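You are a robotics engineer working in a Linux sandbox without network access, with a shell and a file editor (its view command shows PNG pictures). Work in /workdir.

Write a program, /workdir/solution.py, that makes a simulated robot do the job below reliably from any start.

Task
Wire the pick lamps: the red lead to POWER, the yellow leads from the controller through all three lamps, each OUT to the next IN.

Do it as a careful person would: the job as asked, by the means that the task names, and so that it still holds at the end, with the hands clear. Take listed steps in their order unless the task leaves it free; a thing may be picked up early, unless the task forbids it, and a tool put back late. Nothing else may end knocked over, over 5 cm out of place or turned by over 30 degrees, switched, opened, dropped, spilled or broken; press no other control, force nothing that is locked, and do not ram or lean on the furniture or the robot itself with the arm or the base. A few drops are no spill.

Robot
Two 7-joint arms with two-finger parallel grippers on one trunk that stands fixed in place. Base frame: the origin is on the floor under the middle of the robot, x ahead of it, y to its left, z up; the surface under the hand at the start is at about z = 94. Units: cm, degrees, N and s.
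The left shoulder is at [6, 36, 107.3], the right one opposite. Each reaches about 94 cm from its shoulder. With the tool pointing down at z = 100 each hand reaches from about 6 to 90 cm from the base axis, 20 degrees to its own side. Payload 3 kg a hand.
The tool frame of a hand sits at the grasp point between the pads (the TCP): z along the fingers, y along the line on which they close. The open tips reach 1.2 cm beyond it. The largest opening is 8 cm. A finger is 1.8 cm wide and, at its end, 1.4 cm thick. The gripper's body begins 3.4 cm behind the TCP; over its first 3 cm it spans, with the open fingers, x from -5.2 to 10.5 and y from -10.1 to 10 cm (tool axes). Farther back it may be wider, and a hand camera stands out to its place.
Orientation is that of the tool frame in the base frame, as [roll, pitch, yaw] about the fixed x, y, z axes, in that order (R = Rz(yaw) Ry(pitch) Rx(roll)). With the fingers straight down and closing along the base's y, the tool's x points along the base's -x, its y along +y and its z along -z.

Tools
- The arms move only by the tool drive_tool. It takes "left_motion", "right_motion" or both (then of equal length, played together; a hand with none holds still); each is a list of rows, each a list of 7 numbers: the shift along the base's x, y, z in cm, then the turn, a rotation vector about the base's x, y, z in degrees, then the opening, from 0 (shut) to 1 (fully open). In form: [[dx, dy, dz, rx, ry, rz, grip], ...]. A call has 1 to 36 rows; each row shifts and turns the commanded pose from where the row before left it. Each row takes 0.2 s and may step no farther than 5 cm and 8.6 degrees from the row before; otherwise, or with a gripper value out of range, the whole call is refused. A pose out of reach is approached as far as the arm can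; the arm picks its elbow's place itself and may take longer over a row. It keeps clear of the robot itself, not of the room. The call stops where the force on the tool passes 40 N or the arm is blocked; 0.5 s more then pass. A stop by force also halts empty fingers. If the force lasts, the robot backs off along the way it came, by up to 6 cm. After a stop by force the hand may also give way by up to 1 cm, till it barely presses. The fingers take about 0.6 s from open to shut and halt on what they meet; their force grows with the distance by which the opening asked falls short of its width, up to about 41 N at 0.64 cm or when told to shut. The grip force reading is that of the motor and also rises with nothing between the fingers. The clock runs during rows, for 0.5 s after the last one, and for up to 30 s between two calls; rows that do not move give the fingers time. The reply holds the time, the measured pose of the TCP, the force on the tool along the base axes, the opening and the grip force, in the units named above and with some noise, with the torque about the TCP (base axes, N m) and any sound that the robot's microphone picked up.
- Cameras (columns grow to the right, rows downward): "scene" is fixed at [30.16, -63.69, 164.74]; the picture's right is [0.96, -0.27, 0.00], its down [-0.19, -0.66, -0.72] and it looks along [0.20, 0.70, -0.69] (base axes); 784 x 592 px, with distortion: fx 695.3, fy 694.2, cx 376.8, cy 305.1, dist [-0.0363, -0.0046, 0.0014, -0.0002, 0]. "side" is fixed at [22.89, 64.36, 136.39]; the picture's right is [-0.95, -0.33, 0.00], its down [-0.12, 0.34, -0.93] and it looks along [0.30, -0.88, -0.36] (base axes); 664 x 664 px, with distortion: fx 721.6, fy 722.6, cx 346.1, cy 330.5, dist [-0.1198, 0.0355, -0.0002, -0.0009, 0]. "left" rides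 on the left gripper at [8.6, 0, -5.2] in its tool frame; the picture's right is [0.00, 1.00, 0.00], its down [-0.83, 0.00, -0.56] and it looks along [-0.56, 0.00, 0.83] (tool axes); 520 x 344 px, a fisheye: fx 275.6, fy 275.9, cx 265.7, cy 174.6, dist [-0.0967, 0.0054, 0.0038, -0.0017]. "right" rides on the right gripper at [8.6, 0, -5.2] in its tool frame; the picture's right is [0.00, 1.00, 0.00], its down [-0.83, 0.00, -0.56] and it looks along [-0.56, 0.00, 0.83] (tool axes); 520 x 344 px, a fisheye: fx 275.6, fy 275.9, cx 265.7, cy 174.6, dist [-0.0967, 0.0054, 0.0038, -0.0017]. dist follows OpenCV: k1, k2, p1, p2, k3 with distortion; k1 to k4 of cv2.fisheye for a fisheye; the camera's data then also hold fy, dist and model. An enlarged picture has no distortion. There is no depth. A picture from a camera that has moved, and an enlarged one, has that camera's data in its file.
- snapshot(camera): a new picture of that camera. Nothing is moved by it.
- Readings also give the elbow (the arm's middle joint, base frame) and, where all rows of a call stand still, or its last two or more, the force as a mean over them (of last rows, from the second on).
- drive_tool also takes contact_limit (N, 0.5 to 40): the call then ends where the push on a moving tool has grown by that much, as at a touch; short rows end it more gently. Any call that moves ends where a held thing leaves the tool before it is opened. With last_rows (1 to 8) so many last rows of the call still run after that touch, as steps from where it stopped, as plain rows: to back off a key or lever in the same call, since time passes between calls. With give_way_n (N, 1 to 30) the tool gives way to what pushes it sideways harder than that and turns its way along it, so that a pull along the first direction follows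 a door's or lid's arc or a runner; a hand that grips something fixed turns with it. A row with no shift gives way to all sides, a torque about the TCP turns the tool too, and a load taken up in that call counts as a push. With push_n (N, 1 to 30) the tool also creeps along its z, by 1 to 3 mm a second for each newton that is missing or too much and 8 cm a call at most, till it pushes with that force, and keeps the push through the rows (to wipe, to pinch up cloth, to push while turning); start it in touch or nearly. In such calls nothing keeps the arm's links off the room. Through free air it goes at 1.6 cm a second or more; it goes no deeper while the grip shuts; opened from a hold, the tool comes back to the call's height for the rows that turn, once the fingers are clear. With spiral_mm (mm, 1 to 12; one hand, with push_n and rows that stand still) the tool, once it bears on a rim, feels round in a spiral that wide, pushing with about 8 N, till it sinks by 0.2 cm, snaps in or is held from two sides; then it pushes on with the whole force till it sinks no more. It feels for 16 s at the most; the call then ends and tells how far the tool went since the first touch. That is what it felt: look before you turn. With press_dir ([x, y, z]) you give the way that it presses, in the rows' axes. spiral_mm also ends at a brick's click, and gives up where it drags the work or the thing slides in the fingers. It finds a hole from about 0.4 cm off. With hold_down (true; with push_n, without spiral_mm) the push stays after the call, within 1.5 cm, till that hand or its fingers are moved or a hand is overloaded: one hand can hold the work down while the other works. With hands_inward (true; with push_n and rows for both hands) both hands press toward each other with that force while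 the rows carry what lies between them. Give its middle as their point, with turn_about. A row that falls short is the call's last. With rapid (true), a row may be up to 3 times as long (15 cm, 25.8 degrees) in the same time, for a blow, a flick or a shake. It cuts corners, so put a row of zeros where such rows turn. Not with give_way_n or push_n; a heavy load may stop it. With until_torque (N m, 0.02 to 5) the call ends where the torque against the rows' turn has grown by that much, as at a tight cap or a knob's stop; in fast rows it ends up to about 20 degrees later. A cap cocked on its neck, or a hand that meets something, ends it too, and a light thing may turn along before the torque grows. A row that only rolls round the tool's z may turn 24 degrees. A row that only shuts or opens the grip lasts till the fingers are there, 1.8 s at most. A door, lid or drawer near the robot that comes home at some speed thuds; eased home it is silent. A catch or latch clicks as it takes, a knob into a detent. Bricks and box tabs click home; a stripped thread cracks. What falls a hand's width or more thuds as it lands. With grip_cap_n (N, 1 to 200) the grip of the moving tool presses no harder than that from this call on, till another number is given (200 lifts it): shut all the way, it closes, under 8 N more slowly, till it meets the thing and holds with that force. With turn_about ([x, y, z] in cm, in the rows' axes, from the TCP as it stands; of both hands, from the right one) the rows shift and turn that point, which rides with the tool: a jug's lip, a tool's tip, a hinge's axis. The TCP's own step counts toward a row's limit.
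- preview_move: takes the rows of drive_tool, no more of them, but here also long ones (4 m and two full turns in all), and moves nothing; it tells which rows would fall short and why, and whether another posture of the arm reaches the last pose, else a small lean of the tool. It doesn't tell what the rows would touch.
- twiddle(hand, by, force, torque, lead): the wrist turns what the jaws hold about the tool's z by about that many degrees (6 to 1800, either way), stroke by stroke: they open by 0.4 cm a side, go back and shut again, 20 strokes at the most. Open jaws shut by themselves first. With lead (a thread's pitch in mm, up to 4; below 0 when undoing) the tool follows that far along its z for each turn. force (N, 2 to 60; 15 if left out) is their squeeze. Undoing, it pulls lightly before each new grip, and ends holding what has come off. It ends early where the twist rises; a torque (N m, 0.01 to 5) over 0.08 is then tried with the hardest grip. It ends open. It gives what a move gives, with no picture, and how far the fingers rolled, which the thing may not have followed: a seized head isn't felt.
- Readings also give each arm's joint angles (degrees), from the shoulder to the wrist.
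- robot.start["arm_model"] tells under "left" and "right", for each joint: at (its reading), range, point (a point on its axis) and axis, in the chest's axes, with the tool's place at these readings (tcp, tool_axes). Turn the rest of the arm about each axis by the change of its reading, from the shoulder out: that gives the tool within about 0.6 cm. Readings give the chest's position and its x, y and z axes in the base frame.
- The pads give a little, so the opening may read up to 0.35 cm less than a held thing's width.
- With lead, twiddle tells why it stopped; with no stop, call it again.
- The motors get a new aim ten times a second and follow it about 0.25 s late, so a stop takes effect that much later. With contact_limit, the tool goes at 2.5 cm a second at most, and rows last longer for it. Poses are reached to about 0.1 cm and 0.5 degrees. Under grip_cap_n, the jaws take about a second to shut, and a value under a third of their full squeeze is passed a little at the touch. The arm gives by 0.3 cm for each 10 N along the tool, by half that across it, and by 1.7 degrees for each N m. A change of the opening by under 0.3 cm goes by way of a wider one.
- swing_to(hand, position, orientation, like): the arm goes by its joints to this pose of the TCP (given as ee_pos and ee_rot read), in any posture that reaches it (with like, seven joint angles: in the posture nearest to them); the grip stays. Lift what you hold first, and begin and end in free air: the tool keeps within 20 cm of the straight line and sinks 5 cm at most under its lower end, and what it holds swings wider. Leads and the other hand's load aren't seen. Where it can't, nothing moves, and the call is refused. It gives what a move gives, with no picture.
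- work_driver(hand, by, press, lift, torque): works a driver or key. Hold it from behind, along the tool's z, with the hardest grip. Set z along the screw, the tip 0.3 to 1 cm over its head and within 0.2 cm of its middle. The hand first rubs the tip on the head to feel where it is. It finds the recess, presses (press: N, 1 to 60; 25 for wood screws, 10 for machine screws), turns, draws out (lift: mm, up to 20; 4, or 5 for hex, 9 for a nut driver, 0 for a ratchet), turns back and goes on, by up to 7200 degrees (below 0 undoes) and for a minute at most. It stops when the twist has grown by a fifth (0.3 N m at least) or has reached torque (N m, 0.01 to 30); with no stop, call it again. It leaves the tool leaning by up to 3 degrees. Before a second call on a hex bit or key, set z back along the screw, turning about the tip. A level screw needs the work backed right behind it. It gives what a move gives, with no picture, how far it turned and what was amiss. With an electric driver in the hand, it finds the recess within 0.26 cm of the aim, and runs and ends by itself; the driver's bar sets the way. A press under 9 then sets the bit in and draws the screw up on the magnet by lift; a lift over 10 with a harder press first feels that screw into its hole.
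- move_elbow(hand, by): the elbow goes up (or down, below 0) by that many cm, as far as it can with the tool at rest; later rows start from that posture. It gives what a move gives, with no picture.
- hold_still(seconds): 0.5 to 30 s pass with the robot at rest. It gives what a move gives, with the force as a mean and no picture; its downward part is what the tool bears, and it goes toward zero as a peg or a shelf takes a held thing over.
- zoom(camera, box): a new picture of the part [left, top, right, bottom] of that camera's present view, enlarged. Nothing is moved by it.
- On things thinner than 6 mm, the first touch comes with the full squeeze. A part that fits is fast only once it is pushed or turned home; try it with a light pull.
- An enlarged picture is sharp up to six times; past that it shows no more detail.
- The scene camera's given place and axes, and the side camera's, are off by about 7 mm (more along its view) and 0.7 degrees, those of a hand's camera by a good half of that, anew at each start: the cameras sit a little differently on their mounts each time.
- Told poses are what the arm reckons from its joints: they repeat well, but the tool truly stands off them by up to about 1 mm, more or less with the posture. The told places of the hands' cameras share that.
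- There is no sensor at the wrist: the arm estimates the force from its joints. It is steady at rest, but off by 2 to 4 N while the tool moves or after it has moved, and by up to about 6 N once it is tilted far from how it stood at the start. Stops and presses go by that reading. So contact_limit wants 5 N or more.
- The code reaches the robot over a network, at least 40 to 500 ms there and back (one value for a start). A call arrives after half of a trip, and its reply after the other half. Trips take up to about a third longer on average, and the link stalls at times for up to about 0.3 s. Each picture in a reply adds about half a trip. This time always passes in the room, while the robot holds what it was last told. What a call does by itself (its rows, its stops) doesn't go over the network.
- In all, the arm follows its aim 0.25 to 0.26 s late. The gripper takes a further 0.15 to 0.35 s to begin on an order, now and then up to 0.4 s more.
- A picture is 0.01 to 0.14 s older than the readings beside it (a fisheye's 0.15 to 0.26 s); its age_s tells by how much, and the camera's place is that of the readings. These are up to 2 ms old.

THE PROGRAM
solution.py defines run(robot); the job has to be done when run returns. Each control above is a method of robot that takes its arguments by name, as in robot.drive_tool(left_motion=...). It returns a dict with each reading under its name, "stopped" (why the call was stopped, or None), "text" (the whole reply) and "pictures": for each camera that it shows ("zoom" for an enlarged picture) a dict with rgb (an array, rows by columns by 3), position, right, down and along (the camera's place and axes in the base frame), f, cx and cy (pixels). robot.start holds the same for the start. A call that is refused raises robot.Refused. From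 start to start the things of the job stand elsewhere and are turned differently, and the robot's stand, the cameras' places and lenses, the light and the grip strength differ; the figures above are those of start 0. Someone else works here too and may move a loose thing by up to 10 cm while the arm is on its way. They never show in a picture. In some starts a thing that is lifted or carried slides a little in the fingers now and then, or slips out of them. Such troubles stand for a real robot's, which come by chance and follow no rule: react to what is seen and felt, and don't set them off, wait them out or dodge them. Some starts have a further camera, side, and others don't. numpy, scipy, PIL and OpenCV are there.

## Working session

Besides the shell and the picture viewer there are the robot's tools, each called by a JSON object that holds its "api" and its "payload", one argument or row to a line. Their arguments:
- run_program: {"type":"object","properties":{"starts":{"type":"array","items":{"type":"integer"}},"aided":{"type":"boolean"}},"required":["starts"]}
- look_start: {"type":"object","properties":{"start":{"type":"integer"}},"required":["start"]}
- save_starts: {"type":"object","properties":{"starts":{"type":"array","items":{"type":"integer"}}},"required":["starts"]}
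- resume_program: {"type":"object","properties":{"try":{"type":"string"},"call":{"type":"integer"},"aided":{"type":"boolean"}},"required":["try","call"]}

Start 0 reads:
clock: 0.0
left_ee_pos: [59.81, 15.09, 126.88]
left_ee_rot: [-180.0, 0.0, 180.0]
left_ft_force: [0.0, 0.0, 0.0]
left_moment: [0.0, 0.0, 0.0]
left_opening: 7.99
left_grasp_force: 0.0
left_joint angles: [16.2, 4.7, 5.4, 83.5, -0.4, 91.8, 21.5]
left_elbow: [16.09, 32.3, 138.11]
right_ee_pos: [52.57, -24.48, 128.34]
right_ee_rot: [-179.9, -0.1, 179.9]
right_ft_force: [0.0, 0.0, 0.0]
right_moment: [0.0, 0.0, 0.0]
right_opening: 7.99
right_grasp_force: 0.1
right_joint angles: [7.0, -12.9, 6.0, 101.6, 1.3, 91.4, 12.9]
right_elbow: [6.8, -35.0, 139.91]
chest position: [0.01, -0.01, 107.29]
chest axes: [[1.0, -0.0002, 0.0], [0.0002, 1.0, 0.0], [0.0, 0.0, 1.0]]
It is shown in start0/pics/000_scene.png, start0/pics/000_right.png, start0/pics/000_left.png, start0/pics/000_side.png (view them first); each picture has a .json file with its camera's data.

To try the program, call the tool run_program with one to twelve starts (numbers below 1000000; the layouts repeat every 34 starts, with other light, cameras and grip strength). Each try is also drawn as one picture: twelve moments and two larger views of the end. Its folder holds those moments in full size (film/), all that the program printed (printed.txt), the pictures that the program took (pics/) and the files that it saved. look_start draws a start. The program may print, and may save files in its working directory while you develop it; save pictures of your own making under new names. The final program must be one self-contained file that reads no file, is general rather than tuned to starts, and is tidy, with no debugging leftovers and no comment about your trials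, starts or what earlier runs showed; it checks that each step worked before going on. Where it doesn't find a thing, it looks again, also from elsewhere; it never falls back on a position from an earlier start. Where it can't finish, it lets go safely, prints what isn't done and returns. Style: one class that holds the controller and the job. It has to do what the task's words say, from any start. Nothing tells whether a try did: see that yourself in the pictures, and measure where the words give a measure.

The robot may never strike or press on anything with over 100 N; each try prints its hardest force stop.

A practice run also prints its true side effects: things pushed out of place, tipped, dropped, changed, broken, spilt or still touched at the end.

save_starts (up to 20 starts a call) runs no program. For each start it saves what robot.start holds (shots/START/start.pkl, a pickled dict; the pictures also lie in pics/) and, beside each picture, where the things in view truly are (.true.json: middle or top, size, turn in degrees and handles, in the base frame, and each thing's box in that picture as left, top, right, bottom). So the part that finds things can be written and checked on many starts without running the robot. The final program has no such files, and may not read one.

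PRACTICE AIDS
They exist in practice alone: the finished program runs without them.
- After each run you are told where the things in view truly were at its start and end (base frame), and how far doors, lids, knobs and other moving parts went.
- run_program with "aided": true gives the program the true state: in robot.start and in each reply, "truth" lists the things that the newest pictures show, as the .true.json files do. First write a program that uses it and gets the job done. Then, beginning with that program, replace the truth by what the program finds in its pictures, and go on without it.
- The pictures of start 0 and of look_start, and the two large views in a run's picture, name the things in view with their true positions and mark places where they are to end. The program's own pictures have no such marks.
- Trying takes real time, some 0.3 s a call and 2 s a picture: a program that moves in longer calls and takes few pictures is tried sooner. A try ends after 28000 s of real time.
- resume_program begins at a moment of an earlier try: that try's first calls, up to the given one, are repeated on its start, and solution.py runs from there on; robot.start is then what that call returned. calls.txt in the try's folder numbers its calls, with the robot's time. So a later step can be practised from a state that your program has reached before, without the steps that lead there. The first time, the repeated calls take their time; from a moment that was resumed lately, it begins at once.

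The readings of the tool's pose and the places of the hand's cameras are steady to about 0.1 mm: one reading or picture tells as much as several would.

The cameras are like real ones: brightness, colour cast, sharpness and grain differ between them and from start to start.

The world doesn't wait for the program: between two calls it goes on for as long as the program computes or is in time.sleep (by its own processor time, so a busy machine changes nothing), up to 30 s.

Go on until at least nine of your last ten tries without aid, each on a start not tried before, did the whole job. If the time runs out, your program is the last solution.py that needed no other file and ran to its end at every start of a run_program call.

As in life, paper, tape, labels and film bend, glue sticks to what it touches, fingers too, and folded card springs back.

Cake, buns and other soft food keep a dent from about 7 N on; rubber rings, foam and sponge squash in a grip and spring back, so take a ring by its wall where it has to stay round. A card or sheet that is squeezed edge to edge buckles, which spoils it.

```bash
cd /workdir; ls -laR . | head -50; cat start0/pics/*.json; nproc; free -g
```

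```text
.:
total 16
drwxr-xr-x  4 agent agent 4096 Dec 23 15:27 .
drwxr-xr-x 22 root  root  4096 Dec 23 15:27 ..
drwxr-xr-x  2 agent agent 4096 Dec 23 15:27 pics
drwxr-xr-x  3 agent agent 4096 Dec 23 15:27 start0

./pics:
total 8
drwxr-xr-x 2 agent agent 4096 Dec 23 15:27 .
drwxr-xr-x 4 agent agent 4096 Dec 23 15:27 ..

./start0:
total 12
drwxr-xr-x 3 agent agent 4096 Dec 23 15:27 .
drwxr-xr-x 4 agent agent 4096 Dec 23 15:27 ..
drwxr-xr-x 2 agent agent 4096 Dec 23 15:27 pics

./start0/pics:
total 1868
drwxr-xr-x 2 agent agent   4096 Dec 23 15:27 .
drwxr-xr-x 3 agent agent   4096 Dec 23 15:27 ..
-rw-r--r-- 1 agent agent    270 Jan  1  1970 000_left.json
-rw-r--r-- 1 agent agent 236331 Jan  1  1970 000_left.png
-rw-r--r-- 1 agent agent    273 Jan  1  1970 000_right.json
-rw-r--r-- 1 agent agent 268323 Jan  1  1970 000_right.png
-rw-r--r-- 1 agent agent    276 Jan  1  1970 000_scene.json
-rw-r--r-- 1 agent agent 739955 Jan  1  1970 000_scene.png
-rw-r--r-- 1 agent agent    276 Jan  1  1970 000_side.json
-rw-r--r-- 1 agent agent 638541 Jan  1  1970 000_side.png
{"position": [51.15, 14.92, 132.06], "right": [0.0006, 1.0, 0.0009], "down": [0.8263, -0.0011, 0.5632], "along": [0.5632, 0.0004, -0.8263], "f": 275.6, "cx": 265.7, "cy": 174.6, "fy": 275.9, "dist": [-0.0967, 0.0054, 0.0038, -0.0017], "model": "fisheye", "age_s": 0.202}{"position": [43.98, -24.49, 133.54], "right": [0.0014, 1.0, -0.0006], "down": [0.8271, -0.0009, 0.5619], "along": [0.5619, -0.0012, -0.8271], "f": 275.6, "cx": 265.7, "cy": 174.6, "fy": 275.9, "dist": [-0.0967, 0.0054, 0.0038, -0.0017], "model": "fisheye", "age_s": 0.182}{"position": [30.16, -63.69, 164.74], "right": [0.9626, -0.2708, 0.0], "down": [-0.187, -0.6646, -0.7235], "along": [0.1959, 0.6964, -0.6904], "f": 695.3, "cx": 376.8, "cy": 305.1, "fy":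 694.2, "dist": [-0.0363, -0.0046, 0.0014, -0.0002, 0], "model": "radial", "age_s": 0.097}{"position": [22.89, 64.36, 136.39], "right": [-0.9455, -0.3255, 0.0], "down": [-0.117, 0.3399, -0.9332], "along": [0.3037, -0.8823, -0.3595], "f": 721.6, "cx": 346.1, "cy": 330.5, "fy": 722.6, "dist": [-0.1198, 0.0355, -0.0002, -0.0009, 0], "model": "radial", "age_s": 0.124}2
               total        used        free      shared  buff/cache   available
Mem:               3           0           3           0           0           3
Swap:              0           0           0
```

View /workdir/start0/pics/000_scene.png

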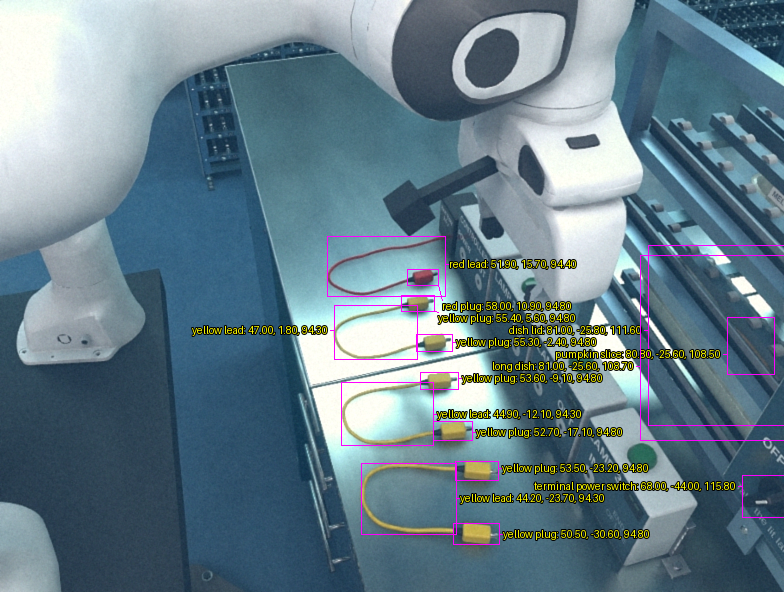

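View /workdir/start0/pics/000_right.png

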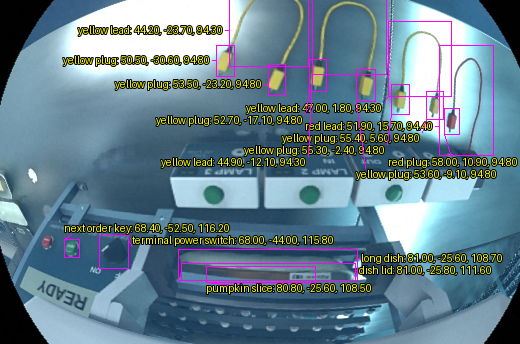

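View /workdir/start0/pics/000_left.png

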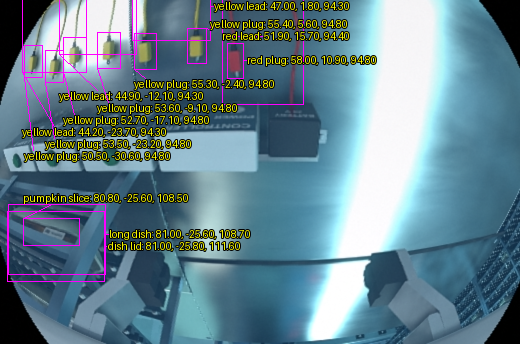

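View /workdir/start0/pics/000_side.png

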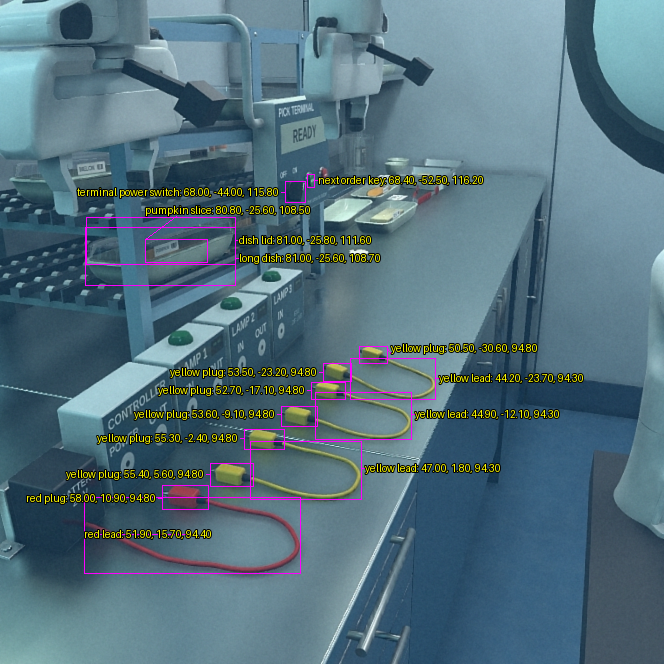

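{"api": "save_starts", "payload": {
  "starts": [0,1,2,3,4,5,6,7,8,9,10,11,12,13,14,15,16,17,18,19]
}}

```text
shots/0: start.pkl, pics/000_scene.true.json, pics/000_right.true.json, pics/000_left.true.json, pics/000_side.true.json
shots/1: start.pkl, pics/000_scene.true.json, pics/000_right.true.json, pics/000_left.true.json, pics/000_side.true.json
shots/2: start.pkl, pics/000_scene.true.json, pics/000_right.true.json, pics/000_left.true.json, pics/000_side.true.json
shots/3: start.pkl, pics/000_scene.true.json, pics/000_right.true.json, pics/000_left.true.json, pics/000_side.true.json
shots/4: start.pkl, pics/000_scene.true.json, pics/000_right.true.json, pics/000_left.true.json, pics/000_side.true.json
shots/5: start.pkl, pics/000_scene.true.json, pics/000_right.true.json, pics/000_left.true.json, pics/000_side.true.json
shots/6: start.pkl, pics/000_scene.true.json, pics/000_right.true.json, pics/000_left.true.json, pics/000_side.true.json
shots/7: start.pkl, pics/000_scene.true.json, pics/000_right.true.json, pics/000_left.true.json, pics/000_side.true.json
shots/8: start.pkl, pics/000_scene.true.json, pics/000_right.true.json, pics/000_left.true.json, pics/000_side.true.json
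shots/9: start.pkl, pics/000_scene.true.json, pics/000_right.true.json, pics/000_left.true.json, pics/000_side.true.json
shots/10: start.pkl, pics/000_scene.true.json, pics/000_right.true.json, pics/000_left.true.json, pics/000_side.true.json
shots/11: start.pkl, pics/000_scene.true.json, pics/000_right.true.json, pics/000_left.true.json, pics/000_side.true.json
shots/12: start.pkl, pics/000_scene.true.json, pics/000_right.true.json, pics/000_left.true.json, pics/000_side.true.json
shots/13: start.pkl, pics/000_scene.true.json, pics/000_right.true.json, pics/000_left.true.json, pics/000_side.true.json
shots/14: start.pkl, pics/000_scene.true.json, pics/000_right.true.json, pics/000_left.true.json, pics/000_side.true.json
shots/15: start.pkl, pics/000_scene.true.json, pics/000_right.true.json, pics/000_left.true.json, pics/000_side.true.json
shots/16: start.pkl, pics/000_scene.true.json, pics/000_right.true.json, pics/000_left.true.json, pics/000_side.true.json
shots/17: start.pkl, pics/000_scene.true.json, pics/000_right.true.json, pics/000_left.true.json, pics/000_side.true.json
shots/18: start.pkl, pics/000_scene.true.json, pics/000_right.true.json, pics/000_left.true.json, pics/000_side.true.json
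shots/19: start.pkl, pics/000_scene.true.json, pics/000_right.true.json, pics/000_left.true.json, pics/000_side.true.json
```

{"api": "look_start", "payload": {
  "start": 1
}}

```text
clock: 0.0
left_ee_pos: [49.14, 22.13, 128.09]
left_ee_rot: [180.0, 0.0, -180.0]
left_ft_force: [0.0, 0.0, 0.0]
left_moment: [0.0, 0.0, 0.0]
left_opening: 7.99
left_grasp_force: 0.0
left_joint angles: [8.3, -17.9, 7.8, 106.8, 2.4, 90.9, 15.7]
left_elbow: [3.9, 35.2, 139.91]
right_ee_pos: [50.66, -27.95, 122.93]
right_ee_rot: [180.0, 0.0, -180.0]
right_ft_force: [0.0, 0.0, 0.0]
right_moment: [0.0, 0.0, 0.0]
right_opening: 7.99
right_grasp_force: 0.2
right_joint angles: [4.8, -19.1, 4.5, 115.7, 1.5, 83.4, 8.9]
right_elbow: [3.41, -35.61, 139.92]
chest position: [0.01, -0.0, 107.29]
chest axes: [[1.0, 0.0, 0.0], [0.0, 1.0, 0.0], [0.0, 0.0, 1.0]]
pictures: runs/002_start1/pics/000_scene.png, runs/002_start1/pics/000_right.png, runs/002_start1/pics/000_left.png, runs/002_start1/pics/000_side.png
```

```bash
cd /workdir; cat shots/0/pics/000_scene.true.json; echo; ls shots/0/pics; python3 -c "
import pickle
s=pickle.load(open('shots/0/start.pkl','rb'))
for k,v in s.items():
    if k=='pictures':
        for c,p in v.items(): print(c,{a:(b.shape if a=='rgb' else b) for a,b in p.items()})
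    else: print(k,repr(v))
"; python3 -c "import cv2,scipy,numpy,sys;print(cv2.__version__,scipy.__version__,numpy.__version__,sys.version)"; pip list 2>/dev/null
```

```text
{"time_s": 0.0, "things": [{"name": "red lead", "centre": [51.9, 15.7, 94.4], "corners": [[64.2, 18.8, 95.2], [64.2, 18.8, 95.2], [44.9, 16.7, 94.2], [46.5, 11.2, 94.2]], "top_z": 95.2, "box": [327, 236, 445, 296]}, {"name": "red plug", "centre": [58.0, 10.9, 94.8], "size": [1.6, 1.6, 5.0], "yaw": -86.0, "tilt": 90, "foot_top_z": [94.0, 95.6], "box": [407, 269, 438, 285]}, {"name": "yellow lead", "centre": [47.0, 1.8, 94.3], "corners": [[53.0, -2.4, 94.8], [53.2, 5.6, 94.8], [43.3, 4.6, 94.2], [43.8, -1.1, 94.2]], "top_z": 94.8, "box": [334, 305, 417, 359]}, {"name": "yellow plug", "centre": [55.4, 5.6, 94.8], "size": [1.6, 1.6, 5.0], "yaw": -91.0, "tilt": 90, "foot_top_z": [94.0, 95.6], "box": [401, 295, 434, 311]}, {"name": "yellow plug", "centre": [55.3, -2.4, 94.8], "size": [1.6, 1.6, 5.0], "yaw": -91.0, "tilt": 90, "foot_top_z": [94.0, 95.6], "box": [416, 334, 452, 351]}, {"name": "yellow lead", "centre": [44.9, -12.1, 94.3], "corners": [[51.4, -8.9, 94.8], [41.5, -8.9, 94.2], [41.4, -14.6, 94.2], [50.4, -16.8, 94.8]], "top_z": 94.8, "box": [341, 382, 433, 445]}, {"name": "yellow plug", "centre": [53.6, -9.1, 94.8], "size": [1.6, 1.6, 5.0], "yaw": -97.0, "tilt": 90, "foot_top_z": [94.0, 95.6], "box": [420, 372, 458, 389]}, {"name": "yellow plug", "centre": [52.7, -17.1, 94.8], "size": [1.6, 1.6, 5.0], "yaw": -97.0, "tilt": 90, "foot_top_z": [94.0, 95.6], "box": [433, 421, 472, 440]}, {"name": "yellow lead", "centre": [44.2, -23.7, 94.3], "corners": [[51.4, -22.3, 94.8], [41.8, -19.8, 94.2], [40.2, -25.3, 94.2], [48.4, -29.7, 94.8]], "top_z": 94.8, "box": [361, 463, 456, 534]}, {"name": "yellow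 plug", "centre": [53.5, -23.2, 94.8], "size": [1.6, 1.6, 5.0], "yaw": -112.0, "tilt": 90, "foot_top_z": [94.0, 95.6], "box": [455, 461, 498, 480]}, {"name": "yellow plug", "centre": [50.5, -30.6, 94.8], "size": [1.6, 1.6, 5.0], "yaw": -112.0, "tilt": 90, "foot_top_z": [94.0, 95.6], "box": [453, 523, 499, 544]}, {"name": "terminal power switch", "centre": [68.0, -44.0, 115.8], "handles": [[67.4, -44.0, 115.8]], "moves": "turns", "axis": [1.0, 0.0, 0.0], "pivot": [68.8, -44.0, 115.8], "now": 30.0, "shut_open": [-30.0, 30.0], "box": [742, 475, 791, 517]}, {"name": "dish lid", "centre": [81.0, -25.8, 111.6], "size": [29.3, 9.7, 2.1], "yaw": -90.0, "tilt": 4, "foot_top_z": [109.6, 113.5], "box": [648, 245, 791, 425]}, {"name": "pumpkin slice", "centre": [80.8, -25.6, 108.5], "size": [17.4, 5.1, 2.4], "yaw": -90.0, "tilt": 4, "foot_top_z": [106.8, 110.3], "box": [727, 317, 774, 374]}, {"name": "next order key", "centre": [68.4, -52.5, 116.2], "handles": [[68.1, -52.5, 116.2]], "moves": "slides", "axis": [1.0, 0.0, 0.0], "now": -0.0, "shut_open": [0.0, 0.3]}, {"name": "long dish", "centre": [81.0, -25.6, 108.7], "size": [29.5, 9.8, 3.6], "yaw": -90.0, "tilt": 4, "foot_top_z": [106.0, 111.4], "box": [640, 255, 792, 440]}]}
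000_left.json
000_left.png
000_left.true.json
000_right.json
000_right.png
000_right.true.json
000_scene.json
000_scene.png
000_scene.true.json
000_side.json
000_side.png
000_side.true.json
stopped None
text 'clock: 0.0\nleft_ee_pos: [59.81, 15.09, 126.88]\nleft_ee_rot: [-180.0, 0.0, 180.0]\nleft_ft_force: [0.0, 0.0, 0.0]\nleft_moment: [0.0, 0.0, 0.0]\nleft_opening: 7.99\nleft_grasp_force: 0.0\nleft_joint angles: [16.2, 4.7, 5.4, 83.5, -0.4, 91.8, 21.5]\nleft_elbow: [16.09, 32.3, 138.11]\nright_ee_pos: [52.57, -24.48, 128.34]\nright_ee_rot: [-179.9, -0.1, 179.9]\nright_ft_force: [0.0, 0.0, 0.0]\nright_moment: [0.0, 0.0, 0.0]\nright_opening: 7.99\nright_grasp_force: 0.1\nright_joint angles: [7.0, -12.9, 6.0, 101.6, 1.3, 91.4, 12.9]\nright_elbow: [6.8, -35.0, 139.91]\nchest position: [0.01, -0.01, 107.29]\nchest axes: [[1.0, -0.0002, 0.0], [0.0002, 1.0, 0.0], [0.0, 0.0, 1.0]]'
clock 0.0
left_ee_pos [59.81, 15.09, 126.88]
left_ee_rot [-180.0, 0.0, 180.0]
left_ft_force [0.0, 0.0, 0.0]
left_moment [0.0, 0.0, 0.0]
left_opening 7.99
left_grasp_force 0.0
left_joint angles [16.2, 4.7, 5.4, 83.5, -0.4, 91.8, 21.5]
left_elbow [16.09, 32.3, 138.11]
right_ee_pos [52.57, -24.48, 128.34]
right_ee_rot [-179.9, -0.1, 179.9]
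right_ft_force [0.0, 0.0, 0.0]
right_moment [0.0, 0.0, 0.0]
right_opening 7.99
right_grasp_force 0.1
right_joint angles [7.0, -12.9, 6.0, 101.6, 1.3, 91.4, 12.9]
right_elbow [6.8, -35.0, 139.91]
chest position [0.01, -0.01, 107.29]
chest axes [[1.0, -0.0002, 0.0], [0.0002, 1.0, 0.0], [0.0, 0.0, 1.0]]
scene {'position': array([ 30.16, -63.69, 164.74]), 'right': array([ 0.9626, -0.2708,  0.    ]), 'down': array([-0.187 , -0.6646, -0.7235]), 'along': array([ 0.1959,  0.6964, -0.6904]), 'f': 695.3, 'cx': 376.8, 'cy': 305.1, 'fy': 694.2, 'dist': array([-0.0363, -0.0046,  0.0014, -0.0002,  0.    ]), 'model': 'radial', 'age_s': 0.097, 'rgb': (592, 784, 3)}
right {'position': array([ 43.98, -24.49, 133.54]), 'right': array([ 1.4e-03,  1.0e+00, -6.0e-04]), 'down': array([ 0.8271, -0.0009,  0.5619]), 'along': array([ 0.5619, -0.0012, -0.8271]), 'f': 275.6, 'cx': 265.7, 'cy': 174.6, 'fy': 275.9, 'dist': array([-0.0967,  0.0054,  0.0038, -0.0017]), 'model': 'fisheye', 'age_s': 0.182, 'rgb': (344, 520, 3)}
left {'position': array([ 51.15,  14.92, 132.06]), 'right': array([6.e-04, 1.e+00, 9.e-04]), 'down': array([ 0.8263, -0.0011,  0.5632]), 'along': array([ 5.632e-01,  4.000e-04, -8.263e-01]), 'f': 275.6, 'cx': 265.7, 'cy': 174.6, 'fy': 275.9, 'dist': array([-0.0967,  0.0054,  0.0038, -0.0017]), 'model': 'fisheye', 'age_s': 0.202, 'rgb': (344, 520, 3)}
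side {'position': array([ 22.89,  64.36, 136.39]), 'right': array([-0.9455, -0.3255,  0.    ]), 'down': array([-0.117 ,  0.3399, -0.9332]), 'along': array([ 0.3037, -0.8823, -0.3595]), 'f': 721.6, 'cx': 346.1, 'cy': 330.5, 'fy': 722.6, 'dist': array([-0.1198,  0.0355, -0.0002, -0.0009,  0.    ]), 'model': 'radial', 'age_s': 0.124, 'rgb': (664, 664, 3)}
arm_model {'left': {'at': [16.17, 4.7, 5.39, 83.53, -0.44, 91.78, 21.51], 'range': [[-164.0, 164.0], [-99.0, 99.0], [-164.0, 164.0], [6.0, 174.0], [-164.0, 164.0], [-33.0, 179.0], [-209.0, 119.0]], 'point': [[6.0, 36.0, 0.0], [6.0, 36.0, 0.0], [8.48, 35.28, 31.49], [16.13, 32.25, 30.82], [51.62, 18.32, 40.27], [51.62, 18.32, 40.27], [59.8, 15.09, 29.57]], 'axis': [[0.0, 0.0, -1.0], [0.2785, 0.9604, 0.0], [-0.0786, 0.0228, -0.9966], [0.3672, 0.9301, -0.0077], [-0.9298, 0.3668, -0.0313], [0.367, 0.9302, 0.0], [-0.0002, 0.0001, 1.0]], 'slides': [False, False, False, False, False, False, False], 'tcp': [59.81, 15.09, 19.57], 'tool_axes': [[-1.0, 0.0004, -0.0002], [0.0004, 1.0, -0.0001], [0.0002, -0.0001, -1.0]]}, 'right': {'at': [6.97, -12.93, 5.96, 101.56, 1.28, 91.41, 12.89], 'range': [[-164.0, 164.0], [-99.0, 99.0], [-164.0, 164.0], [6.0, 174.0], [-164.0, 164.0], [-33.0, 179.0], [-209.0, 119.0]], 'point': [[6.0, -36.0, 0.0], [6.0, -36.0, 0.0], [-1.02, -36.86, 30.8], [6.81, -35.04, 32.63], [44.02, -26.38, 41.76], [44.02, -26.38, 41.76], [52.59, -24.44, 31.04]], 'axis': [[0.0, 0.0, 1.0], [-0.1214, 0.9926, 0.0], [-0.2222, -0.0272, 0.9746], [-0.2211, 0.975, -0.0232], [0.9749, 0.2217, 0.0228], [-0.2217, 0.9751, -0.0009], [-0.0014, -0.0013, -1.0]], 'slides': [False, False, False, False, False, False, False], 'tcp': [52.57, -24.46, 21.04], 'tool_axes': [[-1.0, 0.0013, 0.0014], [0.0013, 1.0, -0.0013], [-0.0014, -0.0013, -1.0]]}}
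4.12.0 1.16.1 2.3.5 3.13.15 (main, Aug  5 2026, 12:25:43) [GCC 15.3.0]
```

{"api": "save_starts", "payload": {
  "starts": [20,21,22,23,24,25,26,27,28,29,30,31,32,33]
}}

```text
shots/20: start.pkl, pics/000_scene.true.json, pics/000_right.true.json, pics/000_left.true.json, pics/000_side.true.json
shots/21: start.pkl, pics/000_scene.true.json, pics/000_right.true.json, pics/000_left.true.json, pics/000_side.true.json
shots/22: start.pkl, pics/000_scene.true.json, pics/000_right.true.json, pics/000_left.true.json, pics/000_side.true.json
shots/23: start.pkl, pics/000_scene.true.json, pics/000_right.true.json, pics/000_left.true.json, pics/000_side.true.json
shots/24: start.pkl, pics/000_scene.true.json, pics/000_right.true.json, pics/000_left.true.json, pics/000_side.true.json
shots/25: start.pkl, pics/000_scene.true.json, pics/000_right.true.json, pics/000_left.true.json, pics/000_side.true.json
shots/26: start.pkl, pics/000_scene.true.json, pics/000_right.true.json, pics/000_left.true.json, pics/000_side.true.json
shots/27: start.pkl, pics/000_scene.true.json, pics/000_right.true.json, pics/000_left.true.json, pics/000_side.true.json
shots/28: start.pkl, pics/000_scene.true.json, pics/000_right.true.json, pics/000_left.true.json, pics/000_side.true.json
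shots/29: start.pkl, pics/000_scene.true.json, pics/000_right.true.json, pics/000_left.true.json, pics/000_side.true.json
shots/30: start.pkl, pics/000_scene.true.json, pics/000_right.true.json, pics/000_left.true.json, pics/000_side.true.json
shots/31: start.pkl, pics/000_scene.true.json, pics/000_right.true.json, pics/000_left.true.json, pics/000_side.true.json
shots/32: start.pkl, pics/000_scene.true.json, pics/000_right.true.json, pics/000_left.true.json, pics/000_side.true.json
shots/33: start.pkl, pics/000_scene.true.json, pics/000_right.true.json, pics/000_left.true.json, pics/000_side.true.json
```

```bash
cd /workdir; mkdir -p v; cat > montage.py <<'E'
import cv2,numpy as np,sys
def mont(files,cols,w,out,labels=None):
    ims=[]
    for i,f in enumerate(files):
        im=cv2.imread(f) if isinstance(f,str) else f
        h=int(im.shape[0]*w/im.shape[1]); im=cv2.resize(im,(w,h),interpolation=cv2.INTER_AREA if w<im.shape[1] else cv2.INTER_CUBIC)
        if labels: cv2.putText(im,str(labels[i]),(4,16),0,0.55,(0,0,0),3);cv2.putText(im,str(labels[i]),(4,16),0,0.55,(0,255,255),1)
        ims.append(im)
    H=max(i.shape[0] for i in ims)
    ims=[np.pad(i,((0,H-i.shape[0]),(0,0),(0,0))) for i in ims]
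    while len(ims)%cols: ims.append(np.zeros_like(ims[0]))
    cv2.imwrite(out,np.vstack([np.hstack(ims[i:i+cols]) for i in range(0,len(ims),cols)]))
if __name__=='__main__':
    mont(sys.argv[4:],int(sys.argv[2]),int(sys.argv[3]),sys.argv[1],[f.split('/')[-1][:-4] for f in sys.argv[4:]])
E
python3 -c "
from montage import *
mont([f'shots/{i}/pics/000_side.png' for i in range(12)],4,480,'v/a.png',list(range(12)))
mont([f'shots/{i}/pics/000_scene.png' for i in range(12)],4,480,'v/b.png',list(range(12)))
mont([f'shots/{i}/pics/000_right.png' for i in range(12)],3,520,'v/c.png',list(range(12)))
"
python3 - <<'E'
import json,pickle
for i in range(34):
    s=pickle.load(open(f'/workdir/shots/{i}/start.pkl','rb'))
    T={}
    for c in s['pictures']:
        for t in json.load(open(f'/workdir/shots/{i}/pics/000_{c}.true.json'))['things']:
            T[(t['name'],tuple(t['centre']))]=t
    print(i,list(s['pictures']),s['left_ee_pos'],s['right_ee_pos'],s['chest position'])
    print('   ',[(t['name'][0],*t['centre'],t['yaw']) for t in T.values() if 'plug' in t['name']])
E
```

```text
0 ['scene', 'right', 'left', 'side'] [59.81, 15.09, 126.88] [52.57, -24.48, 128.34] [0.01, -0.01, 107.29]
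    [('r', 58.0, 10.9, 94.8, -86.0), ('y', 55.4, 5.6, 94.8, -91.0), ('y', 55.3, -2.4, 94.8, -91.0), ('y', 53.6, -9.1, 94.8, -97.0), ('y', 52.7, -17.1, 94.8, -97.0), ('y', 53.5, -23.2, 94.8, -112.0), ('y', 50.5, -30.6, 94.8, -112.0)]
1 ['scene', 'right', 'left', 'side'] [49.14, 22.13, 128.09] [50.66, -27.95, 122.93] [0.01, -0.0, 107.29]
    [('r', 56.6, 15.9, 94.8, -88.0), ('y', 57.0, 12.7, 94.8, -91.0), ('y', 56.8, 4.7, 94.8, -91.0), ('y', 50.4, -3.7, 94.8, -73.0), ('y', 52.7, -11.4, 94.8, -73.0), ('y', 58.9, -17.8, 94.8, -101.0), ('y', 57.4, -25.6, 94.8, -101.0)]
2 ['scene', 'right', 'left', 'side'] [54.36, 25.32, 132.69] [55.44, -15.84, 123.91] [-0.01, -0.0, 107.28]
    [('r', 49.8, 21.0, 94.8, -88.0), ('y', 50.2, 17.0, 94.8, -107.0), ('y', 47.8, 9.4, 94.8, -107.0), ('y', 49.3, 1.5, 94.8, -94.0), ('y', 48.8, -6.5, 94.9, -94.0), ('y', 55.8, -6.1, 94.8, -114.0), ('y', 52.5, -13.4, 94.8, -114.0)]
3 ['scene', 'right', 'left', 'side'] [50.62, 21.67, 127.44] [46.27, -14.58, 131.08] [-0.01, 0.01, 107.31]
    [('r', 63.9, 21.0, 94.8, -90.0), ('y', 59.0, 17.6, 94.8, -86.0), ('y', 59.5, 9.6, 94.8, -86.0), ('y', 59.4, 0.1, 94.8, -91.0), ('y', 59.2, -7.9, 94.8, -91.0), ('y', 49.7, -12.0, 94.8, -61.0), ('y', 53.6, -19.0, 94.8, -61.0)]
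4 ['scene', 'right', 'left', 'side'] [48.66, 20.87, 123.64] [53.92, -11.77, 132.21] [0.0, 0.0, 107.29]
    [('r', 58.7, 20.8, 94.8, -89.0), ('y', 56.6, 16.1, 94.8, -99.0), ('y', 55.3, 8.2, 94.8, -99.0), ('y', 56.6, 1.8, 94.8, -83.0), ('y', 57.6, -6.2, 94.8, -83.0), ('y', 50.7, -10.2, 94.8, -110.0), ('y', 48.0, -17.8, 94.8, -110.0)]
5 ['scene', 'right', 'left', 'side'] [55.61, 14.66, 126.65] [47.62, -33.81, 132.21] [0.01, -0.0, 107.29]
    [('r', 53.2, 10.5, 94.8, -93.0), ('y', 52.3, 5.8, 94.8, -95.0), ('y', 51.6, -2.2, 94.8, -95.0), ('y', 47.4, -8.8, 94.8, -84.0), ('y', 48.3, -16.8, 94.8, -83.0), ('y', 51.0, -22.6, 94.8, -107.0), ('y', 48.7, -30.3, 94.8, -107.0)]
6 ['scene', 'right', 'left', 'side'] [42.49, 29.65, 130.41] [55.46, -13.98, 129.02] [-0.01, -0.02, 107.27]
    [('r', 64.9, 25.3, 94.8, -84.0), ('y', 64.8, 21.0, 94.8, -91.0), ('y', 64.6, 13.0, 94.8, -91.0), ('y', 60.3, 6.9, 94.8, -83.0), ('y', 61.3, -1.0, 94.8, -83.0), ('y', 69.4, -9.4, 94.8, -125.0), ('y', 64.8, -16.0, 94.8, -125.0)]
7 ['scene', 'right', 'left', 'side'] [49.77, 20.69, 128.55] [55.7, -18.85, 122.49] [0.0, -0.0, 107.31]
    [('r', 58.6, 20.6, 94.8, -97.0), ('y', 53.9, 16.6, 94.8, -87.0), ('y', 54.3, 8.6, 94.8, -87.0), ('y', 52.7, 0.3, 94.8, -62.0), ('y', 56.5, -6.7, 94.8, -62.0), ('y', 58.8, -13.1, 94.8, -71.0), ('y', 61.4, -20.7, 94.8, -71.0)]
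8 ['scene', 'right', 'left', 'side'] [55.72, 27.23, 132.66] [58.41, -21.03, 130.59] [-0.03, -0.0, 107.28]
    [('r', 53.3, 20.5, 94.8, -93.0), ('y', 50.5, 16.2, 94.8, -70.0), ('y', 53.2, 8.7, 94.8, -70.0), ('y', 48.7, 2.0, 94.8, -86.0), ('y', 49.2, -5.9, 94.8, -86.0), ('y', 60.3, -7.0, 94.8, -115.0), ('y', 57.0, -14.3, 94.8, -115.0)]
9 ['scene', 'right', 'left', 'side'] [51.03, 25.48, 132.15] [54.84, -27.76, 127.19] [-0.0, 0.01, 107.32]
    [('r', 60.1, 15.8, 94.8, -89.0), ('y', 65.3, 11.0, 94.8, -101.0), ('y', 63.8, 3.1, 94.8, -101.0), ('y', 64.0, -3.8, 94.8, -96.0), ('y', 63.1, -11.7, 94.8, -96.0), ('y', 57.5, -17.8, 94.8, -86.0), ('y', 58.1, -25.8, 94.8, -86.0)]
10 ['scene', 'right', 'left', 'side'] [57.62, 17.36, 129.85] [53.42, -37.58, 130.26] [0.0, 0.0, 107.29]
    [('r', 58.7, 10.8, 94.8, -88.0), ('y', 54.3, 7.4, 94.8, -93.0), ('y', 53.8, -0.6, 94.8, -93.0), ('y', 59.2, -10.2, 94.8, -86.0), ('y', 59.8, -18.2, 94.8, -86.0), ('y', 56.5, -26.1, 94.8, -72.0), ('y', 59.0, -33.6, 94.8, -72.0)]
11 ['scene', 'right', 'left', 'side'] [52.2, 17.43, 129.75] [56.26, -33.05, 126.07] [0.02, -0.0, 107.31]
    [('r', 61.8, 6.0, 94.8, -90.0), ('y', 62.8, 2.7, 94.8, -93.0), ('y', 62.3, -5.3, 94.8, -93.0), ('y', 63.8, -14.5, 94.8, -74.0), ('y', 66.1, -22.2, 94.8, -74.0), ('y', 55.5, -24.0, 94.8, -77.0), ('y', 57.3, -31.8, 94.8, -77.0)]
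12 ['scene', 'right', 'left', 'side'] [58.95, 22.09, 123.57] [44.5, -19.35, 133.1] [-0.0, 0.0, 107.31]
    [('r', 63.3, 15.6, 94.8, -94.0), ('y', 62.9, 12.0, 94.8, -83.0), ('y', 63.9, 4.0, 94.8, -83.0), ('y', 56.4, -3.1, 94.8, -81.0), ('y', 58.0, -8.0, 94.8, -63.0), ('y', 54.6, -17.0, 94.8, -108.0), ('y', 51.6, -24.9, 94.8, -109.0)]
13 ['scene', 'right', 'left', 'side'] [64.52, 21.97, 123.73] [54.92, -19.52, 128.03] [-0.01, -0.01, 107.3]
    [('r', 54.7, 14.3, 94.8, -89.0), ('y', 56.2, 10.7, 94.8, -84.0), ('y', 57.1, 2.8, 94.8, -84.0), ('y', 56.3, -5.1, 94.8, -85.0), ('y', 57.0, -13.1, 94.8, -85.0), ('y', 56.4, -19.7, 94.8, -55.0), ('y', 61.0, -26.3, 94.8, -55.0)]
14 ['scene', 'right', 'left', 'side'] [47.1, 11.42, 128.68] [55.8, -29.24, 127.59] [-0.0, 0.01, 107.3]
    [('r', 49.0, 10.6, 94.8, -93.0), ('y', 51.0, 6.0, 94.8, -106.0), ('y', 48.8, -1.6, 94.8, -106.0), ('y', 52.1, -9.0, 94.8, -66.0), ('y', 55.3, -16.3, 94.8, -66.0), ('y', 54.1, -25.0, 94.8, -134.0), ('y', 48.5, -30.7, 94.8, -134.0)]
15 ['scene', 'right', 'left', 'side'] [47.22, 10.85, 131.82] [50.21, -35.57, 124.27] [-0.01, -0.0, 107.3]
    [('r', 56.1, 5.8, 94.8, -89.0), ('y', 54.3, 2.1, 94.8, -79.0), ('y', 55.7, -5.8, 94.8, -79.0), ('y', 59.0, -14.8, 94.8, -89.0), ('y', 59.1, -22.8, 94.8, -89.0), ('y', 56.9, -31.2, 94.8, -94.0), ('y', 56.4, -39.2, 94.8, -94.0)]
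16 ['scene', 'right', 'left', 'side'] [51.39, 21.32, 125.98] [45.27, -26.09, 133.07] [-0.0, 0.01, 107.31]
    [('r', 59.4, 8.7, 94.8, -92.0), ('y', 66.9, 6.5, 94.8, -108.0), ('y', 64.4, -1.1, 94.8, -108.0), ('y', 64.0, -8.7, 94.8, -75.0), ('y', 66.1, -16.4, 94.8, -75.0), ('y', 50.8, -19.5, 94.8, -92.0), ('y', 50.6, -27.5, 94.8, -92.0)]
17 ['scene', 'right', 'left', 'side'] [50.3, 21.69, 124.56] [60.21, -24.56, 128.97] [0.01, 0.01, 107.3]
    [('r', 66.9, 20.8, 94.8, -90.0), ('y', 63.5, 16.6, 94.8, -103.0), ('y', 61.7, 8.8, 94.8, -103.0), ('y', 60.3, 1.4, 94.8, -73.0), ('y', 62.6, -6.3, 94.8, -73.0), ('y', 64.6, -15.5, 94.8, -111.0), ('y', 61.7, -23.0, 94.8, -111.0)]
18 ['scene', 'right', 'left', 'side'] [52.38, 10.05, 123.48] [46.82, -32.14, 127.29] [-0.01, 0.0, 107.31]
    [('r', 60.0, 5.9, 94.8, -90.0), ('y', 58.8, 2.3, 94.8, -96.0), ('y', 58.1, -5.6, 94.8, -96.0), ('y', 59.8, -13.0, 94.8, -84.0), ('y', 60.7, -21.0, 94.8, -84.0), ('y', 61.2, -30.9, 94.8, -118.0), ('y', 57.4, -38.0, 94.8, -118.0)]
19 ['scene', 'right', 'left', 'side'] [45.07, 26.59, 130.02] [49.83, -16.32, 133.13] [0.02, -0.01, 107.32]
    [('r', 62.0, 20.9, 94.8, -91.0), ('y', 64.4, 17.5, 94.8, -95.0), ('y', 63.7, 9.5, 94.8, -95.0), ('y', 61.7, 1.5, 94.8, -90.0), ('y', 61.8, -6.5, 94.8, -90.0), ('y', 52.6, -0.3, 94.8, -91.0), ('y', 52.4, -8.3, 94.8, -91.0)]
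20 ['scene', 'right', 'left', 'side'] [53.43, 29.46, 125.93] [59.94, -16.75, 129.12] [-0.0, -0.02, 107.29]
    [('r', 55.3, 20.3, 94.8, -91.0), ('y', 59.0, 16.2, 94.8, -70.0), ('y', 61.7, 8.7, 94.8, -70.0), ('y', 52.1, 2.0, 94.8, -82.0), ('y', 53.3, -5.9, 94.8, -82.0), ('y', 46.0, -8.3, 94.8, -92.0), ('y', 45.7, -16.3, 94.8, -92.0)]
21 ['scene', 'right', 'left', 'side'] [46.62, 13.63, 130.52] [50.45, -24.93, 124.9] [0.0, -0.01, 107.3]
    [('r', 52.1, 10.8, 94.8, -92.0), ('y', 50.0, 6.4, 94.8, -60.0), ('y', 53.9, -0.5, 94.8, -60.0), ('y', 54.0, -9.2, 94.8, -84.0), ('y', 54.9, -17.1, 94.8, -83.0), ('y', 46.5, -21.5, 94.8, -76.0), ('y', 48.4, -29.3, 94.8, -76.0)]
22 ['scene', 'right', 'left', 'side'] [51.65, 23.72, 132.2] [46.85, -12.55, 123.5] [0.01, -0.01, 107.3]
    [('r', 51.8, 21.0, 94.8, -90.0), ('y', 51.6, 16.9, 94.8, -108.0), ('y', 49.2, 9.3, 94.8, -108.0), ('y', 48.2, 0.8, 94.8, -62.0), ('y', 51.7, -6.5, 94.8, -60.0), ('y', 52.2, -14.4, 94.9, -117.0), ('y', 50.3, -19.8, 94.8, -102.0)]
23 ['scene', 'right', 'left', 'side'] [48.02, 6.97, 133.07] [57.69, -36.18, 131.82] [0.01, -0.01, 107.3]
    [('r', 56.8, 6.0, 94.8, -90.0), ('y', 57.4, 2.5, 94.8, -100.0), ('y', 56.1, -5.4, 94.8, -100.0), ('y', 53.3, -15.0, 94.8, -89.0), ('y', 53.4, -23.0, 94.8, -89.0), ('y', 45.3, -23.2, 94.8, -92.0), ('y', 44.9, -31.2, 94.8, -92.0)]
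24 ['scene', 'right', 'left', 'side'] [48.12, 30.39, 123.9] [47.38, -10.53, 132.52] [0.01, 0.0, 107.3]
    [('r', 67.4, 26.0, 94.8, -91.0), ('y', 62.1, 21.0, 94.8, -104.0), ('y', 60.2, 13.2, 94.8, -104.0), ('y', 68.0, 7.0, 94.8, -84.0), ('y', 68.9, -0.9, 94.8, -84.0), ('y', 58.6, -10.1, 94.8, -52.0), ('y', 63.5, -16.4, 94.8, -52.0)]
25 ['scene', 'right', 'left', 'side'] [58.89, 30.37, 123.06] [53.35, -19.82, 124.12] [-0.02, 0.0, 107.29]
    [('r', 69.5, 15.8, 94.8, -90.0), ('y', 61.3, 12.7, 94.8, -89.0), ('y', 61.4, 4.7, 94.8, -89.0), ('y', 67.3, -4.3, 94.8, -94.0), ('y', 66.8, -12.3, 94.8, -94.0), ('y', 60.5, -18.8, 94.8, -85.0), ('y', 61.3, -26.7, 94.8, -84.0)]
26 ['scene', 'right', 'left', 'side'] [55.07, 27.2, 126.8] [49.74, -13.9, 127.43] [-0.01, -0.01, 107.3]
    [('r', 60.3, 25.7, 94.8, -90.0), ('y', 64.5, 22.4, 94.8, -90.0), ('y', 64.5, 14.4, 94.8, -90.0), ('y', 60.2, 5.0, 94.8, -105.0), ('y', 58.0, -2.7, 94.8, -105.0), ('y', 66.5, -12.6, 94.8, -98.0), ('y', 65.4, -20.5, 94.8, -98.0)]
27 ['scene', 'right', 'left', 'side'] [54.2, 41.64, 128.39] [54.4, -16.02, 133.13] [-0.0, 0.0, 107.29]
    [('r', 64.1, 25.8, 94.8, -91.0), ('y', 58.7, 21.0, 94.8, -77.0), ('y', 60.5, 13.2, 94.8, -77.0), ('y', 59.4, 6.0, 94.8, -67.0), ('y', 62.5, -1.4, 94.8, -67.0), ('y', 52.9, -7.9, 94.8, -58.0), ('y', 57.1, -14.7, 94.8, -58.0)]
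28 ['scene', 'right', 'left', 'side'] [53.0, 30.15, 126.31] [54.85, -23.74, 129.98] [-0.01, 0.0, 107.31]
    [('r', 66.4, 20.8, 94.8, -84.0), ('y', 63.7, 16.9, 94.8, -86.0), ('y', 64.3, 8.9, 94.8, -86.0), ('y', 63.4, 1.0, 94.8, -103.0), ('y', 61.7, -6.8, 94.8, -103.0), ('y', 67.3, -11.9, 94.8, -126.0), ('y', 62.6, -18.3, 94.8, -126.0)]
29 ['scene', 'right', 'left', 'side'] [50.84, 19.63, 123.74] [57.99, -20.24, 122.58] [-0.0, 0.01, 107.3]
    [('r', 51.8, 16.0, 94.8, -90.0), ('y', 52.3, 12.6, 94.8, -89.0), ('y', 52.5, 4.6, 94.8, -88.0), ('y', 55.8, -4.3, 94.8, -84.0), ('y', 56.6, -12.2, 94.8, -84.0), ('y', 49.8, -19.9, 94.8, -65.0), ('y', 53.1, -27.2, 94.8, -65.0)]
30 ['scene', 'right', 'left', 'side'] [46.35, 14.45, 133.26] [47.71, -26.95, 123.01] [-0.01, -0.0, 107.29]
    [('r', 61.1, 10.7, 94.8, -95.0), ('y', 61.1, 6.7, 94.8, -105.0), ('y', 59.0, -1.0, 94.8, -105.0), ('y', 66.9, -9.6, 94.8, -101.0), ('y', 65.5, -17.5, 94.8, -100.0), ('y', 58.3, -11.2, 94.8, -88.0), ('y', 58.6, -19.3, 94.8, -88.0)]
31 ['scene', 'right', 'left', 'side'] [52.6, 21.07, 127.58] [50.6, -33.74, 128.21] [-0.0, -0.02, 107.29]
    [('r', 65.5, 10.2, 94.8, -97.0), ('y', 58.1, 6.7, 94.8, -106.0), ('y', 55.9, -1.0, 94.8, -106.0), ('y', 58.9, -9.1, 94.8, -66.0), ('y', 62.3, -15.6, 94.8, -62.0), ('y', 62.4, -26.0, 94.8, -114.0), ('y', 58.9, -33.2, 94.8, -113.0)]
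32 ['scene', 'right', 'left', 'side'] [54.18, 27.03, 129.66] [54.56, -16.25, 123.08] [0.0, 0.0, 107.31]
    [('r', 60.1, 15.9, 94.8, -89.0), ('y', 55.0, 12.2, 94.8, -95.0), ('y', 54.3, 4.2, 94.8, -95.0), ('y', 59.9, -3.8, 94.8, -84.0), ('y', 60.7, -11.8, 94.8, -84.0), ('y', 51.7, -6.6, 94.8, -79.0), ('y', 53.1, -14.5, 94.8, -79.0)]
33 ['scene', 'right', 'left', 'side'] [51.1, 29.85, 130.78] [58.5, -19.08, 126.33] [-0.0, -0.0, 107.29]
    [('r', 59.8, 20.3, 94.8, -85.0), ('y', 63.2, 16.3, 94.8, -98.0), ('y', 62.2, 8.3, 94.8, -97.0), ('y', 64.7, 0.4, 94.8, -76.0), ('y', 66.6, -7.4, 94.8, -76.0), ('y', 54.8, -1.5, 94.8, -84.0), ('y', 55.7, -9.5, 94.8, -84.0)]
```

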